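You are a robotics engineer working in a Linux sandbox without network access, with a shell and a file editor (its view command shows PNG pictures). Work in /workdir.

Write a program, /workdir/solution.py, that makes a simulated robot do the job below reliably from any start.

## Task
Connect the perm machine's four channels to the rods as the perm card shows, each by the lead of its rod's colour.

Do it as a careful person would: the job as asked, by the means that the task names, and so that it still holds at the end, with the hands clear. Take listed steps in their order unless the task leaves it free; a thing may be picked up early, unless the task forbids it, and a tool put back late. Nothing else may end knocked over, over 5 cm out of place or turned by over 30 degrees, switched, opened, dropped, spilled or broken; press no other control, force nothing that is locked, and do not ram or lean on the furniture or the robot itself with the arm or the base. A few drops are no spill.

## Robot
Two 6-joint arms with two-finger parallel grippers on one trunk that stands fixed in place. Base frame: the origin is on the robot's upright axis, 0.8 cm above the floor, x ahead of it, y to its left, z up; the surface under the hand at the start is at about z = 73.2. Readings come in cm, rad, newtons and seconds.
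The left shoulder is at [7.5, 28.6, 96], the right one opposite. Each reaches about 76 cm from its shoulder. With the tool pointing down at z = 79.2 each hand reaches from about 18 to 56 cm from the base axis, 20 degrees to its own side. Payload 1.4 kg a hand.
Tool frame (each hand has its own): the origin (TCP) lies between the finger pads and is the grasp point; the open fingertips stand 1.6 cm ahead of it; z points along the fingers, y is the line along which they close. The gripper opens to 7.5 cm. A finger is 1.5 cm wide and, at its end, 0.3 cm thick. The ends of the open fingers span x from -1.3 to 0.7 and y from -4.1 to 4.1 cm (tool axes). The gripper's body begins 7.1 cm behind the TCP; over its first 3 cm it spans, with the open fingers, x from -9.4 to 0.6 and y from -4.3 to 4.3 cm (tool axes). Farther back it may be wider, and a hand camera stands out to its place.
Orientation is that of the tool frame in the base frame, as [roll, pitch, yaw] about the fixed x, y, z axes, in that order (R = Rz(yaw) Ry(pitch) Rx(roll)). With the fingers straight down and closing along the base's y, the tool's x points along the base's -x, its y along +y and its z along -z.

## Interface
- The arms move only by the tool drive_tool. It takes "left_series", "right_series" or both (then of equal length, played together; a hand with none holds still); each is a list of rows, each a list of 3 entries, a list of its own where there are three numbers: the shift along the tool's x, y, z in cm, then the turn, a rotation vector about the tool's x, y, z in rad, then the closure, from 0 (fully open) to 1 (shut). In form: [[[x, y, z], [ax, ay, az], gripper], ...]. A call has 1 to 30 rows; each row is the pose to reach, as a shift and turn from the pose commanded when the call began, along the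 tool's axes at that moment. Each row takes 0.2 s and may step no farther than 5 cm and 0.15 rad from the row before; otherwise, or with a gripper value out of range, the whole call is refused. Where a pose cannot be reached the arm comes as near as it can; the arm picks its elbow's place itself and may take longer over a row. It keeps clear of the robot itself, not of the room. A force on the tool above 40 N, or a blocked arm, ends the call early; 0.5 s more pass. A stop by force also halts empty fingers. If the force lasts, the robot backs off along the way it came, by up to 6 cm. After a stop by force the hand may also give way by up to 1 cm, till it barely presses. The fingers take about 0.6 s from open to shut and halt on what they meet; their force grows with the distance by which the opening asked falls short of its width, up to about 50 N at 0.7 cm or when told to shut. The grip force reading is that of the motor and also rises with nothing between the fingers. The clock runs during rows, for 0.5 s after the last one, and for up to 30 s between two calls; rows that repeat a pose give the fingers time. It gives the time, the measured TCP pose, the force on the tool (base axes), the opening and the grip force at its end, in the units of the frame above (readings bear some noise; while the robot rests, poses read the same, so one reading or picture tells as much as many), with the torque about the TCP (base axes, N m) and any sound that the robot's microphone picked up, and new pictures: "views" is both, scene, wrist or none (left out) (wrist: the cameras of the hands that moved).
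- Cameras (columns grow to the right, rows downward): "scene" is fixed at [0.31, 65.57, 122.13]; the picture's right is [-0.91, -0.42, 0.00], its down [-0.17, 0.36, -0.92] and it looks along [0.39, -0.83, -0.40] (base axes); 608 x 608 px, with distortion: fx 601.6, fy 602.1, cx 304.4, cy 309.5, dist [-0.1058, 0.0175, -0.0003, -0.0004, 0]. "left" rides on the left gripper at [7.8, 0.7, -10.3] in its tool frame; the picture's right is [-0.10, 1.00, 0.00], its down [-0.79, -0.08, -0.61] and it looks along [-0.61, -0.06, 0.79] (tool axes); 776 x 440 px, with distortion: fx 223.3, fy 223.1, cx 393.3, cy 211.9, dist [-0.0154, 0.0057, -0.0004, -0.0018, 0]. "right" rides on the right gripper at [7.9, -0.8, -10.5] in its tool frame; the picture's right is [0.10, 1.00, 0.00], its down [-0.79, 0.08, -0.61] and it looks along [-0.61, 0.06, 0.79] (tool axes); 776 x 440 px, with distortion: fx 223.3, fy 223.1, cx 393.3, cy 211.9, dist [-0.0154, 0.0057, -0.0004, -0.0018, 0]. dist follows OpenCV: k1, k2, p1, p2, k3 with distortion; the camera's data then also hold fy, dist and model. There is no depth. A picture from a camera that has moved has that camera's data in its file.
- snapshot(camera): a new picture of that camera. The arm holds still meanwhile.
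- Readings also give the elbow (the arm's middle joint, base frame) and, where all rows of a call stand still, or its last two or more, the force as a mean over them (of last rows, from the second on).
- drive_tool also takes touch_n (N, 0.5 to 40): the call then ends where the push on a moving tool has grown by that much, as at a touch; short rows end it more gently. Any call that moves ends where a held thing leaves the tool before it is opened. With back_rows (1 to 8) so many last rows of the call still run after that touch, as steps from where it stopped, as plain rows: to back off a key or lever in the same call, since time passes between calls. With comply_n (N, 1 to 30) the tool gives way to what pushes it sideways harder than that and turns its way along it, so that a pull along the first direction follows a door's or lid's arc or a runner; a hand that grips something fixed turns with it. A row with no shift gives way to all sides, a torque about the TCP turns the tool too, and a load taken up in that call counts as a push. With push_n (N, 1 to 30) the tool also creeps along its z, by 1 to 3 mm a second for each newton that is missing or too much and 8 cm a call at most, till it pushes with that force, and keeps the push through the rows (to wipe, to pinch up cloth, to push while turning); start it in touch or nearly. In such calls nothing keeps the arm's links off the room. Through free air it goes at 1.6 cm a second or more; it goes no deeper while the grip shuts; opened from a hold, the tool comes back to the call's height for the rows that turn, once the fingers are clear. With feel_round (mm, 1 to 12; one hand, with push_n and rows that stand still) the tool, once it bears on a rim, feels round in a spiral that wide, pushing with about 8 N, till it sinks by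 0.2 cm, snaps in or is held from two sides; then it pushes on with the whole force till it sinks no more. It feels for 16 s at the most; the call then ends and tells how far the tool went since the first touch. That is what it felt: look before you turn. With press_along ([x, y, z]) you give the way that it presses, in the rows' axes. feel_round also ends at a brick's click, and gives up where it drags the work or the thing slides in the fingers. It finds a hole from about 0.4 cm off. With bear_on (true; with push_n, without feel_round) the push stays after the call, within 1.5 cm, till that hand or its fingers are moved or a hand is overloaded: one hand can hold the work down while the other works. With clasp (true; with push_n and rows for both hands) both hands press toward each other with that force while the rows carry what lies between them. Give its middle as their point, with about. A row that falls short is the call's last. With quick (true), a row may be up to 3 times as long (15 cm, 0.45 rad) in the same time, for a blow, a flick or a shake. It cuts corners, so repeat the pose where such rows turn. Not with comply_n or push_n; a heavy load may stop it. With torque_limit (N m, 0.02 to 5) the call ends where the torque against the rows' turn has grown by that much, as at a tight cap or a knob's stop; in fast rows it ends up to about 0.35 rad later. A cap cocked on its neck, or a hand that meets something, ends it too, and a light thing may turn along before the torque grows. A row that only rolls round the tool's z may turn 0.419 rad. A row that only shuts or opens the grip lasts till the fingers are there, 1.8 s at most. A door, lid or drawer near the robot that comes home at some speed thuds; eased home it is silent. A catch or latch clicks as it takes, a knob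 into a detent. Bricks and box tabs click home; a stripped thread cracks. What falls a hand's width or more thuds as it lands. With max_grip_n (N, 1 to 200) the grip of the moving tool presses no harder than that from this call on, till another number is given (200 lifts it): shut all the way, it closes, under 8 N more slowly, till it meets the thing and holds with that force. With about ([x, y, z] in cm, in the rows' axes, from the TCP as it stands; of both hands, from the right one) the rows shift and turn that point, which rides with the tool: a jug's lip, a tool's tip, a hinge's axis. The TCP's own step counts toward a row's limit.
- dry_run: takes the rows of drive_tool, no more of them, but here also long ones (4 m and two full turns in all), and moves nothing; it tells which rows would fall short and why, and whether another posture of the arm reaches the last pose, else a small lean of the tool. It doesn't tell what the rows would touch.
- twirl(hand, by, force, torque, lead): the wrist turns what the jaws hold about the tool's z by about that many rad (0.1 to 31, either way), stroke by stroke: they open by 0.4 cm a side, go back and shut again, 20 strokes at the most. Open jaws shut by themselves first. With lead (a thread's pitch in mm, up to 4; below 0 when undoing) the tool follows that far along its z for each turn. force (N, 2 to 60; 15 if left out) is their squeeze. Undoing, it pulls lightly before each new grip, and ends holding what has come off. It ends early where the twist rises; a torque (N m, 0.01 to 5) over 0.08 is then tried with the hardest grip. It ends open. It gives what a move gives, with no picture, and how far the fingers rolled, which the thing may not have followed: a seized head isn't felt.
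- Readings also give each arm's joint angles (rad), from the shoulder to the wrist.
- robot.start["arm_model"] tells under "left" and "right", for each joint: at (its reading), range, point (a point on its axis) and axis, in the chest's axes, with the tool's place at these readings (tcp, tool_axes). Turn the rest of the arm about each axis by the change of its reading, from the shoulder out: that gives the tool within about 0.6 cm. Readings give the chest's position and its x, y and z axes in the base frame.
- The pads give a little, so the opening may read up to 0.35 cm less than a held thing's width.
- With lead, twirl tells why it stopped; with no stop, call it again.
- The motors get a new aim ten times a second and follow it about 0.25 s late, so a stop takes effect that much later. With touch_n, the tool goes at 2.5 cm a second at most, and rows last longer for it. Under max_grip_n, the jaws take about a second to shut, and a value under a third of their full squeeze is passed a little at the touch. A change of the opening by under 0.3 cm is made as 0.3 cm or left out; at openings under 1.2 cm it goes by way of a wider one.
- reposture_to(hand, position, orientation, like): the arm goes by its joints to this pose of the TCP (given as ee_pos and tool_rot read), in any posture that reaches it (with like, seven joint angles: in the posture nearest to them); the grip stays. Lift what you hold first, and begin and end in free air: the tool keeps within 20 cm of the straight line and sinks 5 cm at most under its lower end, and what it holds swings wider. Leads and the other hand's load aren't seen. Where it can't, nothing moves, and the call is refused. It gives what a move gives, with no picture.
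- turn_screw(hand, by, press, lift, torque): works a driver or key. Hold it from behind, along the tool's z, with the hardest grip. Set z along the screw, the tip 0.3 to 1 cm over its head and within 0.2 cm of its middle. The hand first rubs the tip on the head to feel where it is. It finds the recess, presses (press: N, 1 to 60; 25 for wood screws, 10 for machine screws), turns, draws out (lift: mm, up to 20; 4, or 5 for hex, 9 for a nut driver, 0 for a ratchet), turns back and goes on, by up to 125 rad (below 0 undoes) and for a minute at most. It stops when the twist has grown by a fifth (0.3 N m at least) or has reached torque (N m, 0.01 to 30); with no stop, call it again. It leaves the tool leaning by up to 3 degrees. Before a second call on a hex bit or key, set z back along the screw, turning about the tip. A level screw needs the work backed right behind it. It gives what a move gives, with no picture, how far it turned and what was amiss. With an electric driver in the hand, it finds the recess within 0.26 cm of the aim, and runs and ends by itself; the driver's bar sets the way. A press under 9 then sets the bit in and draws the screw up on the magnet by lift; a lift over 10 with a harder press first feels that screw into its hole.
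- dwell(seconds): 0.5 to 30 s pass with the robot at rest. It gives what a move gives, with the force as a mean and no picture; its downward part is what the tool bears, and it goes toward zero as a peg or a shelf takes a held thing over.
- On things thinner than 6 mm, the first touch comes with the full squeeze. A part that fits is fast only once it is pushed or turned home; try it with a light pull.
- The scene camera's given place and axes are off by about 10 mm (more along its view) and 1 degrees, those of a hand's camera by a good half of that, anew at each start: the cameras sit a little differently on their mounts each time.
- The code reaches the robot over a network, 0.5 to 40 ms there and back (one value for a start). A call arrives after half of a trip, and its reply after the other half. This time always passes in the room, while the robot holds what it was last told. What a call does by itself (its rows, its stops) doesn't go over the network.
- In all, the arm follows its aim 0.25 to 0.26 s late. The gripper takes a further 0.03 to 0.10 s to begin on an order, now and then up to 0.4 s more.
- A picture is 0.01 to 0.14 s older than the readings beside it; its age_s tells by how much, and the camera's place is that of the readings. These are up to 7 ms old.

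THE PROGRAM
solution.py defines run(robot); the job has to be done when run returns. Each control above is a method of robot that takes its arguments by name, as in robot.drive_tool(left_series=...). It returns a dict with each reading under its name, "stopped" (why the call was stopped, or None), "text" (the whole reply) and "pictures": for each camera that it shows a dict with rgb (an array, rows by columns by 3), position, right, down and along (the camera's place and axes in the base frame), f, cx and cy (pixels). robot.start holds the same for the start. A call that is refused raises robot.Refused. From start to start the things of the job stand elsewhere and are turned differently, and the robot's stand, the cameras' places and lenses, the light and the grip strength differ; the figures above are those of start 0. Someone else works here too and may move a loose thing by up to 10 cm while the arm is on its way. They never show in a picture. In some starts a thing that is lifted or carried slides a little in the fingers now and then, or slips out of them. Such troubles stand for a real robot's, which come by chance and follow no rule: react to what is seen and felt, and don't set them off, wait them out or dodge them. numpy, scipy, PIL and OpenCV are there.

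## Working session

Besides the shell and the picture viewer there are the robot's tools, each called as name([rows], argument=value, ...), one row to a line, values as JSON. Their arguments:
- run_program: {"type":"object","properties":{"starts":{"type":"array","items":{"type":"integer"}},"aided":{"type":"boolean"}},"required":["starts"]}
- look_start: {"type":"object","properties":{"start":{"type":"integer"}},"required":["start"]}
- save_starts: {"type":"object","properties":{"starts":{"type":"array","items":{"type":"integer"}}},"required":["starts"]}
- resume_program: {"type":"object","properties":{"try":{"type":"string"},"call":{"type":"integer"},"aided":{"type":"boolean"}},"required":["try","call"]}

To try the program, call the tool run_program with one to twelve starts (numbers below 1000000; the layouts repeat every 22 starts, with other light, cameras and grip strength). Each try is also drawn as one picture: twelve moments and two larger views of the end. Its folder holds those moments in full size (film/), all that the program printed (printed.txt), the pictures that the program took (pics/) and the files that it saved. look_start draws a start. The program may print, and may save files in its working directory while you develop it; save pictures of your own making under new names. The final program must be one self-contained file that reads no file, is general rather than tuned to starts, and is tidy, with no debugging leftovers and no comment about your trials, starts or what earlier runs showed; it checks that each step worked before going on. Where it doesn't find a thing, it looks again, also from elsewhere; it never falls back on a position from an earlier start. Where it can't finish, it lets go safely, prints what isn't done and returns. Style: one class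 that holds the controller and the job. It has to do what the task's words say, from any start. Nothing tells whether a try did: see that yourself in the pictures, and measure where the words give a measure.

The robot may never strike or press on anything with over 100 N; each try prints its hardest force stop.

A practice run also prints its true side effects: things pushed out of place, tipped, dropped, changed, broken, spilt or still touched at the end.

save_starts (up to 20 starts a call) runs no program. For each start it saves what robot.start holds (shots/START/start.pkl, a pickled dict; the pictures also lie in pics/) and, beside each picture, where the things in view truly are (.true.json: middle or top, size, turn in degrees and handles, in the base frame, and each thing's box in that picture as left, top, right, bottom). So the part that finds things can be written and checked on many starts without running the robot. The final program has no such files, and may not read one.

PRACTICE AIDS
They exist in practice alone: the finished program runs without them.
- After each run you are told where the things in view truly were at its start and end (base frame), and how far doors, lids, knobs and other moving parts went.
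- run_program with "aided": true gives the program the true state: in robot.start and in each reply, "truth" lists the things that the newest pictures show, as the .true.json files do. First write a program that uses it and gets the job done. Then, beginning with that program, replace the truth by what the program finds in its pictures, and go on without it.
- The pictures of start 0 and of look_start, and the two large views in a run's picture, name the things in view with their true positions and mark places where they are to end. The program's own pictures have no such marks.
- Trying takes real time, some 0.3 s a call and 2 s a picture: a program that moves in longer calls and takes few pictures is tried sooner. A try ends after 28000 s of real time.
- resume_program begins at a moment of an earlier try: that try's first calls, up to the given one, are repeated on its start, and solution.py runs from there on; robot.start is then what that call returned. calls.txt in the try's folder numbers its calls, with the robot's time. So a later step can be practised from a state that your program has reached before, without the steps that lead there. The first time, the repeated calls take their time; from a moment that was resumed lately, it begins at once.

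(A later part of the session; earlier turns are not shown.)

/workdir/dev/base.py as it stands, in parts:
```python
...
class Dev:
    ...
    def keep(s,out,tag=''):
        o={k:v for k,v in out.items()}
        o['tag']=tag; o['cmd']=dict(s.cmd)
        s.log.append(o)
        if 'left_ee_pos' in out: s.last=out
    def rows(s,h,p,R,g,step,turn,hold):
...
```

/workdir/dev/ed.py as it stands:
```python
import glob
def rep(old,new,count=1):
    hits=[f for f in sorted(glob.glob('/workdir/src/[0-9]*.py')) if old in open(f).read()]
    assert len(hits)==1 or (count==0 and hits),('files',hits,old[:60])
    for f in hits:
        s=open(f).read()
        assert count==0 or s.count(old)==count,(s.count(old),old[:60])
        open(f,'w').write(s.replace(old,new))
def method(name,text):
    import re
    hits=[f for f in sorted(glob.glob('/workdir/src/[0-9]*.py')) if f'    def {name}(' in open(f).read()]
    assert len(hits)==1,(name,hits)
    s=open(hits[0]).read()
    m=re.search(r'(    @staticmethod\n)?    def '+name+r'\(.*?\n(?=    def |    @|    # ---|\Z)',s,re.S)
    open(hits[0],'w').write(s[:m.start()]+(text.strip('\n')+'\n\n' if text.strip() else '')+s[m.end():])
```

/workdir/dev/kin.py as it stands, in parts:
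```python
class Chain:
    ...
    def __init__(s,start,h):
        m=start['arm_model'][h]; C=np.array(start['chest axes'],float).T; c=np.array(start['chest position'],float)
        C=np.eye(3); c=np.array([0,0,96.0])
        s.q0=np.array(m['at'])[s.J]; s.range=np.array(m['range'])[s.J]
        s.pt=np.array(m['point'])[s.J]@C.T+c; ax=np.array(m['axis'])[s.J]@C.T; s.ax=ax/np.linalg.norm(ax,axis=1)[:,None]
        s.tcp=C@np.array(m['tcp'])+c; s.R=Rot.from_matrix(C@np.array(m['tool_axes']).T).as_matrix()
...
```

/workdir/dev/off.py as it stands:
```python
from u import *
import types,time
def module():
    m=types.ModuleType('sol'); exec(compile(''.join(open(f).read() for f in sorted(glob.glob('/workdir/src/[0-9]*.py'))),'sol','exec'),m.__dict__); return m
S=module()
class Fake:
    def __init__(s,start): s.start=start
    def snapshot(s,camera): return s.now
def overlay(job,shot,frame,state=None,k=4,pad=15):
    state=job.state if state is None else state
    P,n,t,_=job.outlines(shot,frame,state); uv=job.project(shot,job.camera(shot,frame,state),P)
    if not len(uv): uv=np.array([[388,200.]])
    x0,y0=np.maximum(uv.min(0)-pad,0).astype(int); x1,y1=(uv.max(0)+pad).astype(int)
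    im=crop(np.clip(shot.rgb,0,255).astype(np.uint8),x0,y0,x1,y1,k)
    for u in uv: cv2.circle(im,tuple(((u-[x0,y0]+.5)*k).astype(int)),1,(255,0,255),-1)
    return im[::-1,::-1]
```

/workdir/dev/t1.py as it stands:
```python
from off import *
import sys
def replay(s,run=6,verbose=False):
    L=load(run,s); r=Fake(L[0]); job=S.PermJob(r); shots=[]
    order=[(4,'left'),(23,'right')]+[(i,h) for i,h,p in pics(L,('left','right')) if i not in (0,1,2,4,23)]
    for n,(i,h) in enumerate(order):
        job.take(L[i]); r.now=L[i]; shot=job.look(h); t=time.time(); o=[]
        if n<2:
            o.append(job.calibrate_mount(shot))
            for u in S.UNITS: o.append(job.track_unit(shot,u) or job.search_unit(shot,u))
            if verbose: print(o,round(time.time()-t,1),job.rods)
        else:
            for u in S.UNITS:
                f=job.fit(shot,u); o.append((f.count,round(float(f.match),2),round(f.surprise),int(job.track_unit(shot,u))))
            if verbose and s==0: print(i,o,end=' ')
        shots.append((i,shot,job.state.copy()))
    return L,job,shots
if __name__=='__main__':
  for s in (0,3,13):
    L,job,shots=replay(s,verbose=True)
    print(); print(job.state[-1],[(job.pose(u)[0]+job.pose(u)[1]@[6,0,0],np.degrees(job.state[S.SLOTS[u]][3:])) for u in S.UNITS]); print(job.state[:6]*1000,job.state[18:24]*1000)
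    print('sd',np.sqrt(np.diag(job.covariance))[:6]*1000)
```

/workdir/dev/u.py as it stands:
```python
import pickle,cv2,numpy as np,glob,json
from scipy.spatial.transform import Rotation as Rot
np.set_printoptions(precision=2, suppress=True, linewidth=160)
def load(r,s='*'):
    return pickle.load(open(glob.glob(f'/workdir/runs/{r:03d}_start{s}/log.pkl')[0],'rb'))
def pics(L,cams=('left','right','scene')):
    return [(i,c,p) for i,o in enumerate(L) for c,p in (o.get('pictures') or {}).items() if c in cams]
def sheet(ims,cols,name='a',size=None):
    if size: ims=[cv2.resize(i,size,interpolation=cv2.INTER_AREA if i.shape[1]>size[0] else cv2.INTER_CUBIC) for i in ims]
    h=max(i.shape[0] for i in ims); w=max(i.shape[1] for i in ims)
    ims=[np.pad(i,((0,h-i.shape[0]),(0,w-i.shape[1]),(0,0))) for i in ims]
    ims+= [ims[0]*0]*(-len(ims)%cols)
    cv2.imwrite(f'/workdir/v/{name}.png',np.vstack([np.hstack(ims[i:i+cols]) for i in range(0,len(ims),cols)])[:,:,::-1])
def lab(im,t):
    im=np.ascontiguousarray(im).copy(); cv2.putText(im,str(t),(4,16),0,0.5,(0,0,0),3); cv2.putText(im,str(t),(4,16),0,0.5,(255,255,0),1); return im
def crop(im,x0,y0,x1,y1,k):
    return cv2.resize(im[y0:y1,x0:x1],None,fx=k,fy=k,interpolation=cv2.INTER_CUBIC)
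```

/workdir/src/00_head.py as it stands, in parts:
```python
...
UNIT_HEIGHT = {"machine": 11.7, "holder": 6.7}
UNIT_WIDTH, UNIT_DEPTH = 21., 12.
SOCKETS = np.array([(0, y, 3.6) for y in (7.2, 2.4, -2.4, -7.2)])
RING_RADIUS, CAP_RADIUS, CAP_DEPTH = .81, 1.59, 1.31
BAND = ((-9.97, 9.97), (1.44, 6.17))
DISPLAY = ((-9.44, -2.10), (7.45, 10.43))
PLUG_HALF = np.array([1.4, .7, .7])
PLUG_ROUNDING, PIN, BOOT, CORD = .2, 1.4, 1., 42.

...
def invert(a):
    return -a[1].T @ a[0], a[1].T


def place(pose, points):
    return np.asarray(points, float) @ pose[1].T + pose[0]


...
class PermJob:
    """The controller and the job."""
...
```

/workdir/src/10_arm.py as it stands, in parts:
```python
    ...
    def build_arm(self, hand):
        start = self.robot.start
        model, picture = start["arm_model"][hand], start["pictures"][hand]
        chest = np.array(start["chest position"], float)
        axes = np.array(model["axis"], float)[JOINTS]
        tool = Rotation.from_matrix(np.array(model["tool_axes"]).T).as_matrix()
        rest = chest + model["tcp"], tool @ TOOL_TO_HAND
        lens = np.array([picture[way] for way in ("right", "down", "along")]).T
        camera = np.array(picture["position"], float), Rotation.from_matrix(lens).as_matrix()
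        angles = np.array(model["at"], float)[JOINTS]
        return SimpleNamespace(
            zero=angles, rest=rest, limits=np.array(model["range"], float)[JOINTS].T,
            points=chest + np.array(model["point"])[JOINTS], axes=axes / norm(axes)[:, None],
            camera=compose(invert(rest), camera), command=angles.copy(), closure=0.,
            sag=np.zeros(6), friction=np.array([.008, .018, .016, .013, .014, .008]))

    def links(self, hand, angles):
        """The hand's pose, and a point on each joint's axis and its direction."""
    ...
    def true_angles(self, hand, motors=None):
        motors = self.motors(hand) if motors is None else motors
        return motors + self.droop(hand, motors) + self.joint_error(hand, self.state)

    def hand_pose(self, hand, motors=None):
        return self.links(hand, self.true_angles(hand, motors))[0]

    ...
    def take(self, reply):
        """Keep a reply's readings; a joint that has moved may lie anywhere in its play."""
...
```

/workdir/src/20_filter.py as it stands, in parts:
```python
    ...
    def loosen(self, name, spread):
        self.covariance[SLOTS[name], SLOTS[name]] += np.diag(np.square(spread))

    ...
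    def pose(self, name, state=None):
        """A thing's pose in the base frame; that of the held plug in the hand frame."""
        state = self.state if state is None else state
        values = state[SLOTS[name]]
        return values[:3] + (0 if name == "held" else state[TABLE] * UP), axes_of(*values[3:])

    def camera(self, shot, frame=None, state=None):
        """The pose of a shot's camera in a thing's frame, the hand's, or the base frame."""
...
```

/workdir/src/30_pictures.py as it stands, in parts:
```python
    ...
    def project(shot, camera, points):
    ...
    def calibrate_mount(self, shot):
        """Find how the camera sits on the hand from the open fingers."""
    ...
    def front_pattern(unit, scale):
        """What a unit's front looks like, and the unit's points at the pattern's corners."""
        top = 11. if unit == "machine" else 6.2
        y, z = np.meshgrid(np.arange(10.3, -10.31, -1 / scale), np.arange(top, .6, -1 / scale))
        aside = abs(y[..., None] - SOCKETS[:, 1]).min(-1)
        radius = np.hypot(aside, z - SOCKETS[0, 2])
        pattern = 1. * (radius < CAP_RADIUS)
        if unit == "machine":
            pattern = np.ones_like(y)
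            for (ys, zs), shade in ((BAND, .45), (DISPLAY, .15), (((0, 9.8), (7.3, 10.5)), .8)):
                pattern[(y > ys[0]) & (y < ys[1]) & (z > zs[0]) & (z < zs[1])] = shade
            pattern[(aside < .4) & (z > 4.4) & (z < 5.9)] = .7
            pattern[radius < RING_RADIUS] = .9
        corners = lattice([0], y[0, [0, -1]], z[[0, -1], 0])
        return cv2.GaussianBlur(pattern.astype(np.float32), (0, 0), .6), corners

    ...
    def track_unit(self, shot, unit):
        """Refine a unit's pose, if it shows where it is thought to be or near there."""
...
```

View /workdir/v/a.png

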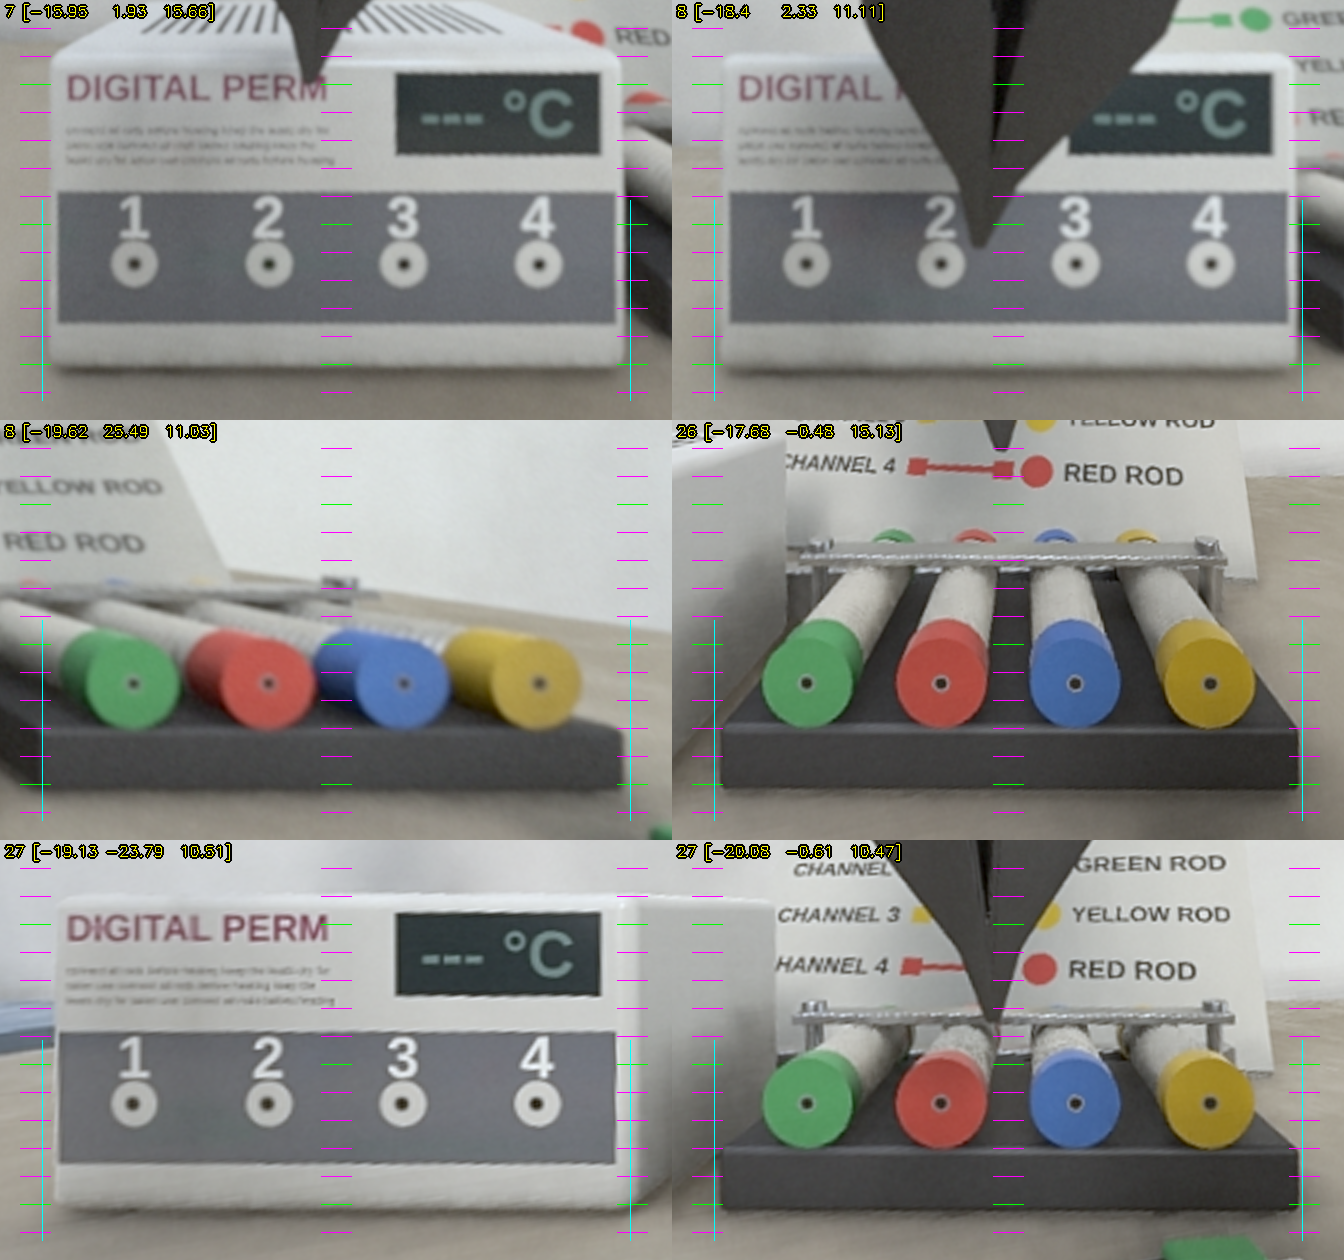

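```bash
cd /workdir/dev && cat > t7.py <<'E'
from t1 import *
base={k:np.array(getattr(S,k)) for k in 'SOCKETS RING_RADIUS CAP_RADIUS CAP_DEPTH BAND DISPLAY'.split()}
for s in (0,3,13):
    for k,v in base.items(): setattr(S,k,v)
    L,job,shots=replay(s); st=job.state.copy()
    for sc in (.98,1,1.02,1.04,1.06):
        for k,v in base.items(): setattr(S,k,v*sc)
        job.state=st.copy()
        job.covariance=S.PermJob(Fake(L[0])).covariance
        for u in S.UNITS: job.loosen(u,[8,8,.1,.3,.012,.01]); job.state[S.SLOTS[u]][[2,4,5]]=0
        sur=[]
        for n,(i,shot,_) in enumerate(shots):
            job.take(L[i])
            if n<2: job.calibrate_mount(shot)
            if i in (21,42,43,44): continue
            for u in S.UNITS: sur.append(min(15,job.fit(shot,u).surprise)); job.track_unit(shot,u)
        print(s,sc,round(np.sum(sur)),round(job.state[-1],2),[(job.pose(u)[0]+job.pose(u)[1]@[6,0,0],np.degrees(job.state[S.SLOTS[u]][3:])) for u in S.UNITS],job.state[:6]*1000)
    print([(t['centre'],t['yaw'],t['size']) for t in L[23]['truth'] if 'perm' in t['name']])
E
python t7.py
```

```text
0 0.98 180 73.27 [(array([52.18,  2.36, 73.14]), array([9.55, 0.64, 0.12])), (array([ 53.37, -22.45,  73.18]), array([ 4.85,  1.59, -0.07]))] [  1.41   6.34   0.12  -3.01 -14.01 150.31]
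0 1 108 73.25 [(array([52.74,  3.1 , 73.12]), array([10.04,  0.48,  0.07])), (array([ 54.17, -22.18,  73.17]), array([ 5.39,  1.53, -0.11]))] [-14.39  -3.02   7.34  -3.   -19.33 141.85]
0 1.02 294 73.19 [(array([53.29,  3.85, 73.06]), array([10.55,  0.36,  0.02])), (array([ 54.98, -21.89,  73.13]), array([ 5.94,  1.5 , -0.15]))] [-30.14 -11.56  14.28  -3.12 -24.45 133.82]
0 1.04 505 73.29 [(array([54.28,  4.16, 73.18]), array([10.83,  0.08, -0.08])), (array([ 56.13, -22.09,  73.29]), array([ 6.15,  1.13, -0.26]))] [-44.29 -11.5   -4.69  16.33 -31.3  129.51]
0 1.06 583 73.6 [(array([55.14,  4.63, 73.51]), array([11.33, -0.49, -0.29])), (array([ 57.3 , -22.02,  73.68]), array([ 6.93,  0.61, -0.32]))] [-50.71 -18.18 -16.42  37.29 -28.33 142.59]
[([54.0, -22.1, 76.6], -85.0, [21.0, 12.0, 6.7]), ([52.7, 3.3, 79.0], -81.0, [21.0, 12.0, 11.7])]
3 0.98 216 73.88 [(array([53.67,  9.82, 73.8 ]), array([ 2.03,  0.76, -0.01])), (array([ 55.4 , -13.08,  73.82]), array([1.46, 0.61, 0.04]))] [-23.55  -1.12  19.47  47.22  -2.38 -21.76]
3 1 165 73.99 [(array([54.5 , 10.23, 73.96]), array([2.07, 0.32, 0.01])), (array([ 56.29, -13.12,  73.95]), array([1.59, 0.35, 0.09]))] [-38.29  -1.21   8.16  54.13  -2.58 -30.17]
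3 1.02 327 74.14 [(array([55.51, 10.94, 74.16]), array([ 2.34, -0.03,  0.09])), (array([ 57.43, -12.87,  74.1 ]), array([1.85, 0.22, 0.17]))] [-59.5   -2.3   -4.64  63.22  -0.54 -37.58]
3 1.04 487 74.36 [(array([56.83, 10.84, 74.41]), array([ 1.89, -0.43,  0.03])), (array([ 58.6 , -13.46,  74.37]), array([ 1.37, -0.08,  0.09]))] [-72.13   6.5  -38.83  85.12  -1.8  -43.13]
3 1.06 492 74.85 [(array([58.24, 10.94, 74.88]), array([ 2.25, -0.89, -0.25])), (array([ 60.17, -13.81,  74.96]), array([ 1.72, -0.47, -0.18]))] [-85.58  11.36 -69.55  96.98   0.06 -44.49]
[([56.4, -15.2, 77.4], -91.0, [21.0, 12.0, 6.7]), ([55.5, 8.3, 79.9], -90.0, [21.0, 12.0, 11.7]), ([80.4, -13.4, 87.3], -101.0, [42.0, 19.3, 26.5])]
13 0.98 180 74.3 [(array([61.63, -5.91, 74.1 ]), array([-3.33,  0.99,  0.  ])), (array([ 59.13, -30.  ,  74.26]), array([-9.87,  1.24, -0.4 ]))] [ -4.53  19.57 -10.6    9.14  15.3    2.49]
13 1 125 74.2 [(array([62.15, -5.27, 74.  ]), array([-2.87,  0.98,  0.01])), (array([ 59.8 , -29.85,  74.16]), array([-9.37,  1.29, -0.39]))] [-16.1    8.53  -1.41  13.89   7.99  -2.52]
13 1.02 247 74.13 [(array([62.81, -4.42, 73.93]), array([-2.24,  0.97,  0.  ])), (array([ 60.69, -29.49,  74.08]), array([-8.75,  1.35, -0.41]))] [-31.94  -2.65   6.96  19.28   0.6   -7.76]
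13 1.04 400 74.09 [(array([63.71, -3.24, 73.91]), array([-1.49,  0.93,  0.07])), (array([ 61.88, -28.83,  74.03]), array([-8.03,  1.44, -0.37]))] [-54.43 -14.14  14.07  25.48  -6.53 -15.77]
13 1.06 463 74.08 [(array([64.45, -2.49, 73.93]), array([-0.98,  0.72,  0.09])), (array([ 62.83, -28.54,  74.02]), array([-7.4 ,  1.34, -0.26]))] [-66.41 -23.74  19.03  30.16  -6.6  -17.75]
[([59.2, -30.9, 78.2], -101.0, [21.0, 12.0, 6.7]), ([62.0, -6.4, 80.6], -94.0, [21.0, 12.0, 11.7])]
```

```bash
cd /workdir/dev && python - <<'E'
from ed import *
rep("(0, y, 3.6) for","(0, y, 4.05) for")
rep("(1.44, 6.17)","(1.89, 6.62)")
rep("(7.45, 10.43)","(7.90, 10.88)")
rep("UNIT_WIDTH, UNIT_DEPTH = 21., 12.","UNIT_WIDTH, UNIT_DEPTH = 20.6, 12.")
rep("PLUG_HALF = np.array([1.4, .7, .7])","PLUG_HALF = np.array([1.36, .68, .68])")
rep("PLUG_ROUNDING, PIN, BOOT, CORD = .2, 1.4, 1., 42.","PLUG_ROUNDING, PIN, BOOT, CORD = .28, 1.38, 1.08, 42.")
rep("top = 11. if unit == \"machine\" else 6.2","top = 11.45 if unit == \"machine\" else 6.65")
rep("np.arange(top, .6, -1 / scale)","np.arange(top, 1.05, -1 / scale)")
rep("(7.3, 10.5)","(7.75, 10.95)")
rep("(z > 4.4) & (z < 5.9)","(z > 4.85) & (z < 6.35)")
E
cat > t8.py <<'E'
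from t1 import *
for s in range(22):
    st=pickle.load(open(f'/workdir/shots/{s}/start.pkl','rb'))
    print(s,st['left_ee_pos'],st['left_tool_rot'],st['right_ee_pos'],st['right_tool_rot'],st['chest position'],st['chest axes'][0])
L,job,shots=replay(0); ims=[]
for i,shot,st in shots[-3:]:
    job.state=st; job.reading=L[i]
    hp=job.hand_pose('left'); k=18
    X,Z=np.meshgrid(np.arange(-16,14,1/k),np.arange(28,-4,-1/k))
    uv=job.project(shot,job.camera(shot),S.place(hp,np.stack([X,0*X,Z],-1))).astype(np.float32)
    im=np.clip(255*(np.maximum(cv2.remap(shot.rgb,uv[...,0],uv[...,1],cv2.INTER_CUBIC),0)/255)**.6,0,255).astype(np.uint8)
    for x in range(-15,14):
        for z in range(-3,28): cv2.circle(im,(int((x+16)*k),int((28-z)*k)),2 if x%5==0 and z%5==0 else 0,(255,0,0) if x==0 or z==0 else (0,255,255),-1)
    ims.append(im)
    _,P,A=job.links('left',job.true_angles('left')); print(S.place(S.invert(hp),P))
sheet(ims,3)
E
python t8.py
```

```text
0 [26.69, 6.68, 100.53] [3.137, 0.003, 3.129] [30.39, -24.95, 100.71] [3.133, -0.003, -3.136] [0.01, -0.01, 96.01] [1.0, -0.0002, 0.0]
1 [25.61, 8.9, 101.72] [-3.131, -0.003, 3.131] [29.46, -15.22, 101.6] [3.131, -0.005, -3.131] [-0.01, 0.0, 96.01] [1.0, 0.0003, 0.0]
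2 [26.79, 5.62, 101.31] [-3.142, 0.014, 3.132] [31.39, -23.85, 101.2] [3.131, 0.002, -3.14] [-0.0, -0.0, 96.0] [1.0, 0.0002, 0.0]
3 [25.76, 9.48, 101.57] [3.14, 0.009, 3.135] [30.18, -13.73, 101.62] [3.131, -0.005, -3.128] [-0.0, 0.01, 95.99] [1.0, 0.0003, 0.0]
4 [31.76, 23.66, 100.97] [3.142, 0.005, 3.14] [28.87, -41.77, 100.69] [-3.138, -0.019, 3.134] [-0.01, 0.01, 96.02] [1.0, -0.0004, 0.0]
5 [28.45, 18.1, 101.45] [3.131, 0.012, -3.142] [26.3, -7.32, 101.4] [-3.138, 0.005, -3.128] [0.01, 0.02, 96.01] [1.0, 0.0001, 0.0]
6 [25.46, 9.48, 100.82] [-3.128, 0.002, 3.131] [25.63, -9.46, 100.66] [-3.14, 0.005, -3.129] [-0.01, -0.0, 96.0] [1.0, -0.0004, 0.0]
7 [26.27, 7.73, 101.49] [3.141, 0.012, 3.131] [27.76, -18.47, 101.34] [3.129, -0.003, -3.136] [-0.0, -0.01, 96.0] [1.0, 0.0, 0.0]
8 [30.58, 25.0, 100.64] [-3.131, 0.005, 3.138] [29.34, -41.08, 100.21] [-3.138, -0.019, 3.135] [-0.01, 0.01, 95.99] [1.0, -0.0001, 0.0]
9 [25.7, 9.48, 102.5] [3.14, 0.009, 3.131] [29.86, -14.98, 102.45] [-3.138, 0.004, -3.133] [-0.0, -0.01, 96.0] [1.0, 0.0004, 0.0]
10 [26.56, 6.27, 101.24] [-3.14, 0.005, 3.129] [29.12, -16.36, 101.13] [-3.138, 0.003, -3.131] [-0.01, -0.01, 95.99] [1.0, 0.0003, 0.0]
11 [30.36, 14.09, 101.53] [3.141, 0.007, 3.135] [29.77, -14.84, 101.4] [3.131, -0.003, -3.133] [-0.02, 0.01, 95.99] [1.0, -0.0001, 0.0]
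12 [30.63, 29.8, 101.61] [-3.13, 0.005, 3.13] [31.16, -24.08, 101.98] [3.131, -0.002, -3.136] [-0.0, -0.01, 96.0] [1.0, 0.0003, 0.0]
13 [30.58, 29.65, 102.0] [-3.129, 0.007, 3.121] [33.29, -25.98, 102.24] [3.133, 0.002, -3.14] [0.01, 0.01, 96.01] [1.0, 0.0001, 0.0]
14 [26.28, 7.84, 102.47] [-3.141, 0.012, 3.129] [27.87, -18.04, 102.34] [3.131, -0.005, -3.135] [0.0, 0.0, 96.01] [1.0, -0.0002, 0.0]
15 [27.0, 4.23, 101.53] [-3.142, 0.01, 3.129] [31.51, -23.87, 101.4] [-3.14, 0.002, -3.136] [0.01, 0.0, 96.0] [1.0, -0.0004, 0.0]
16 [30.53, 30.1, 100.92] [3.133, 0.004, 3.128] [28.56, -27.07, 101.25] [3.129, 0.0, -3.135] [-0.01, 0.01, 96.0] [1.0, 0.0, 0.0]
17 [26.55, 6.87, 101.3] [3.14, 0.01, 3.131] [27.3, -19.15, 103.2] [3.128, -0.002, -3.14] [-0.0, -0.0, 96.0] [1.0, -0.0001, 0.0]
18 [29.32, 15.8, 102.55] [-3.129, 0.002, 3.133] [39.73, -30.08, 88.4] [3.129, 0.007, -3.138] [-0.01, -0.01, 96.01] [1.0, 0.0, 0.0]
19 [29.95, 14.3, 101.99] [-3.131, 0.0, 3.131] [27.39, -45.03, 101.56] [-3.131, -0.002, 3.133] [0.0, 0.01, 96.01] [1.0, -0.0003, 0.0]
20 [26.49, 6.06, 101.81] [-3.128, 0.0, 3.133] [28.25, -17.82, 101.51] [3.136, 0.002, -3.133] [-0.0, -0.01, 96.0] [1.0, 0.0004, 0.0]
21 [22.91, 49.0, 102.17] [3.133, -0.003, -3.129] [28.58, -42.7, 101.85] [-3.134, -0.015, 3.135] [0.0, -0.0, 96.01] [1.0, 0.0002, 0.0]
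[[-26.75  26.67  32.07]
 [-22.95  24.68  33.57]
 [ -1.31  14.26  44.53]
 [  5.62   1.82  23.7 ]
 [  7.68  -2.2   16.63]
 [  4.4   -0.    13.1 ]]
[[-26.91  26.15  21.15]
 [-23.51  24.71  23.81]
 [ -4.45  17.47  40.59]
 [  5.9    1.95  23.61]
 [  7.53  -2.41  16.63]
 [  4.4   -0.    13.1 ]]
[[-25.75  28.14  28.08]
 [-22.04  26.28  29.96]
 [ -1.01  16.83  42.81]
 [  6.02   2.16  23.52]
 [  7.56  -2.37  16.63]
 [  4.4   -0.    13.1 ]]
```

View /workdir/v/a.png

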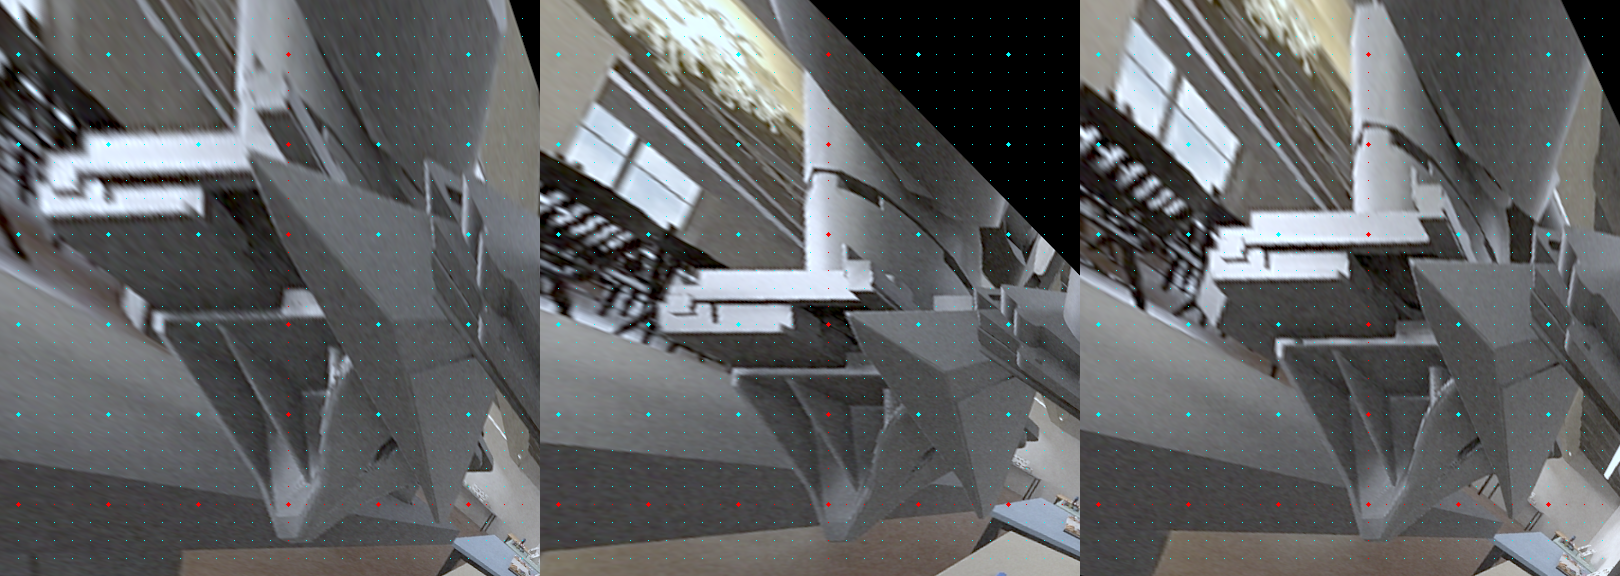

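```bash
cd /workdir/dev && cat > t8.py <<'E'
from t1 import *
ims=[]
for s in (3,13):
  L,job,shots=replay(s)
  for i,shot,st in shots[-3:]:
    job.state=st; job.reading=L[i]
    hp=job.hand_pose('left'); k=18
    X,Z=np.meshgrid(np.arange(-16,14,1/k),np.arange(28,-4,-1/k))
    uv=job.project(shot,job.camera(shot),S.place(hp,np.stack([X,0*X,Z],-1))).astype(np.float32)
    im=np.clip(255*(np.maximum(cv2.remap(shot.rgb,uv[...,0],uv[...,1],cv2.INTER_CUBIC),0)/255)**.6,0,255).astype(np.uint8)
    for x in range(-15,14):
        for z in range(-3,28): cv2.circle(im,(int((x+16)*k),int((28-z)*k)),2 if x%5==0 and z%5==0 else 0,(255,0,0) if x==0 or z==0 else (0,255,255),-1)
    ims.append(lab(im,S.place(S.invert(hp),job.camera(shot)[0])))
sheet(ims,3)
E
python t8.py
```

```text
(no output)
```

View /workdir/v/a.png

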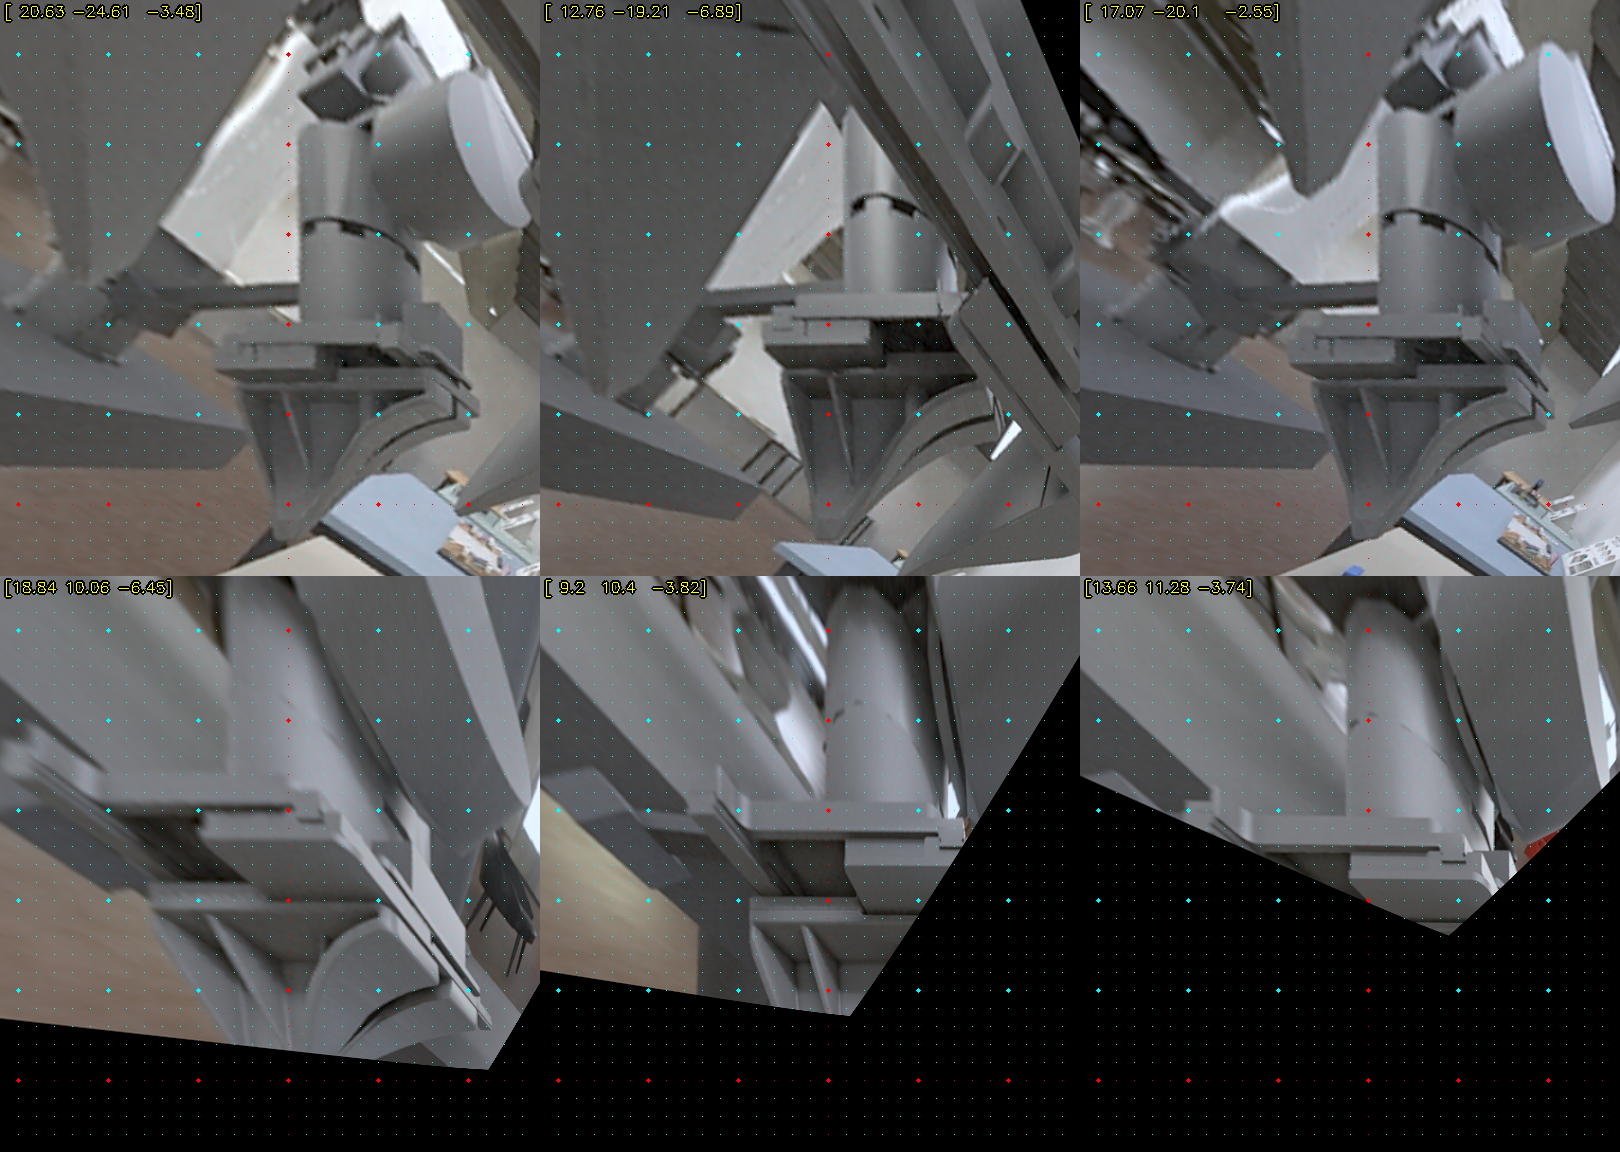

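```bash
cd /workdir && ls runs/006_start0/pics | head -8; head -8 runs/006_start0/calls.txt; ls runs/003_start0/pics runs/005_start0/pics | head -30; head -20 runs/003_start0/calls.txt; df -h . | tail -1; du -sh runs/006_start0/*; cd dev; python -c "
from u import *
L=load(6,0); print(L[5]['text']); print({k:type(v).__name__ for k,v in L[5].items()}); print(L[0]['arm_model']['left'])
p=L[5]['pictures']['left']; print({k:v for k,v in p.items() if k!='rgb'})
import glob
for f in sorted(glob.glob('/workdir/runs/006_start0/pics/*left.png'))[:5]: print(f,abs(cv2.imread(f)[:,:,::-1].astype(int)-p['rgb']).max())
"
```

```text
000_left.json
000_left.png
000_right.json
000_right.png
000_scene.json
000_scene.png
001_right.json
001_right.png
1 1.8 s drive_tool
2 3.7 s drive_tool
3 5.7 s drive_tool
4 8.4 s drive_tool
5 10.5 s drive_tool
6 12.7 s drive_tool
7 14.4 s drive_tool
8 16.3 s drive_tool
runs/003_start0/pics:
000_left.json
000_left.png
000_right.json
000_right.png
000_scene.json
000_scene.png
002_right.json
002_right.png
002_scene.json
002_scene.png
003_left.json
003_left.png
005_left.json
005_left.png
007_left.json
007_left.png
009_right.json
009_right.png
011_right.json
011_right.png
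012_scene.json
012_scene.png
017_right.json
017_right.png
019_right.json
019_right.png
020_left.json
020_left.png
022_left.json
1 1.8 s drive_tool
2 3.6 s drive_tool
3 3.6 s snapshot
4 5.0 s drive_tool
5 5.0 s snapshot
6 6.0 s drive_tool
7 6.0 s snapshot
8 7.3 s drive_tool
9 7.3 s snapshot
10 8.3 s drive_tool
11 8.3 s snapshot
12 8.4 s snapshot
13 9.9 s drive_tool
14 11.4 s drive_tool
15 14.6 s drive_tool
16 14.6 s snapshot
17 16.5 s drive_tool
18 16.6 s snapshot
19 16.6 s snapshot
20 18.4 s drive_tool
/dev/vda        252G  1.9G   80G   3% /
4.0K	runs/006_start0/calls.txt
1.9M	runs/006_start0/film
1020K	runs/006_start0/film.png
45M	runs/006_start0/log.pkl
21M	runs/006_start0/pics
0	runs/006_start0/printed.txt
8.0K	runs/006_start0/solution.py
time_s: 10.5
left_ee_pos: [35.14, 0.26, 88.02]
left_tool_rot: [-3.101, 0.778, -2.948]
left_force: [0.5, -0.2, 1.9]
left_mean force: [0.54, 0.22, 2.79]
left_moment: [-0.01, 0.09, 0.02]
left_width: 0.0
left_finger_force: 35.6
left_joint angles: [0.979, 0.363, 0.0, 1.897, 0.473, 2.253, 1.011]
left_elbow: [12.3, 20.61, 120.72]
right_ee_pos: [29.83, -47.78, 99.75]
right_tool_rot: [-3.131, 0.173, 3.133]
right_force: [-3.0, 4.2, -3.0]
right_mean force: [-3.94, 3.5, -3.54]
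right_moment: [-0.09, 0.03, -0.06]
right_width: 7.5
right_finger_force: 0.1
right_joint angles: [-0.609, 0.098, 0.0, 1.637, 1.258, 1.482, -0.593]
right_elbow: [9.79, -32.6, 122.28]
left joints allow a turn about the tool's z of: [3.142, -1.047]
chest position: [0.01, -0.01, 96.01]
chest axes: [[1.0, 0.0, 0.0], [0.0, 1.0, 0.0], [0.0, 0.0, 1.0]]
{'stopped': 'NoneType', 'text': 'str', 'time_s': 'float', 'left_ee_pos': 'list', 'left_tool_rot': 'list', 'left_force': 'list', 'left_mean force': 'list', 'left_moment': 'list', 'left_width': 'float', 'left_finger_force': 'float', 'left_joint angles': 'list', 'left_elbow': 'list', 'right_ee_pos': 'list', 'right_tool_rot': 'list', 'right_force': 'list', 'right_mean force': 'list', 'right_moment': 'list', 'right_width': 'float', 'right_finger_force': 'float', 'right_joint angles': 'list', 'right_elbow': 'list', "left joints allow a turn about the tool's z of": 'list', 'chest position': 'list', 'chest axes': 'list', 'truth': 'list', 'pictures': 'dict', 'tag': 'str', 'cmd': 'dict'}
{'at': [0.75346, 0.28013, 0.0, 1.40342, 1.4591, 1.57778, 0.74176], 'range': [[-2.58309, 3.01942], [-1.53589, 2.05949], [0.0, 0.0], [0.03491, 3.05433], [-1.53589, 1.53589], [0.03491, 3.10669], [-2.05949, 2.05949]], 'point': [[6.0, 30.0, -4.09], [7.46, 28.63, 0.0], [7.46, 28.63, 0.0], [12.78, 23.64, 25.37], [31.03, 6.52, 28.58], [33.9, 3.82, 21.17], [31.04, 6.54, 17.65]], 'axis': [[0.0, 0.0, -1.0], [0.6842, 0.7293, 0.0], [0.0, 0.0, 0.0], [0.6842, 0.7293, 0.0], [0.6842, 0.7293, 0.0], [0.7293, -0.6842, -0.001], [-0.0041, -0.0058, 1.0]], 'slides': [False, False, False, False, False, False, False], 'tcp': [26.69, 6.67, 4.53], 'tool_axes': [[-0.9999, 0.0117, -0.004], [0.0117, 0.9999, 0.0058], [0.0041, 0.0058, -1.0]]}
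{'position': array([22.42, -1.06, 89.89]), 'right': array([-0.1 ,  0.99,  0.04]), 'down': array([ 0.14, -0.03,  0.99]), 'along': array([ 0.99,  0.1 , -0.13]), 'f': 223.3, 'cx': 393.3, 'cy': 211.9, 'fy': 223.1, 'dist': array([-0.02,  0.01, -0.  , -0.  ,  0.  ]), 'model': 'radial', 'age_s': 0.049}
/workdir/runs/006_start0/pics/000_left.png 255
/workdir/runs/006_start0/pics/002_left.png 255
/workdir/runs/006_start0/pics/005_left.png 253
/workdir/runs/006_start0/pics/006_left.png 0
/workdir/runs/006_start0/pics/007_left.png 240
```

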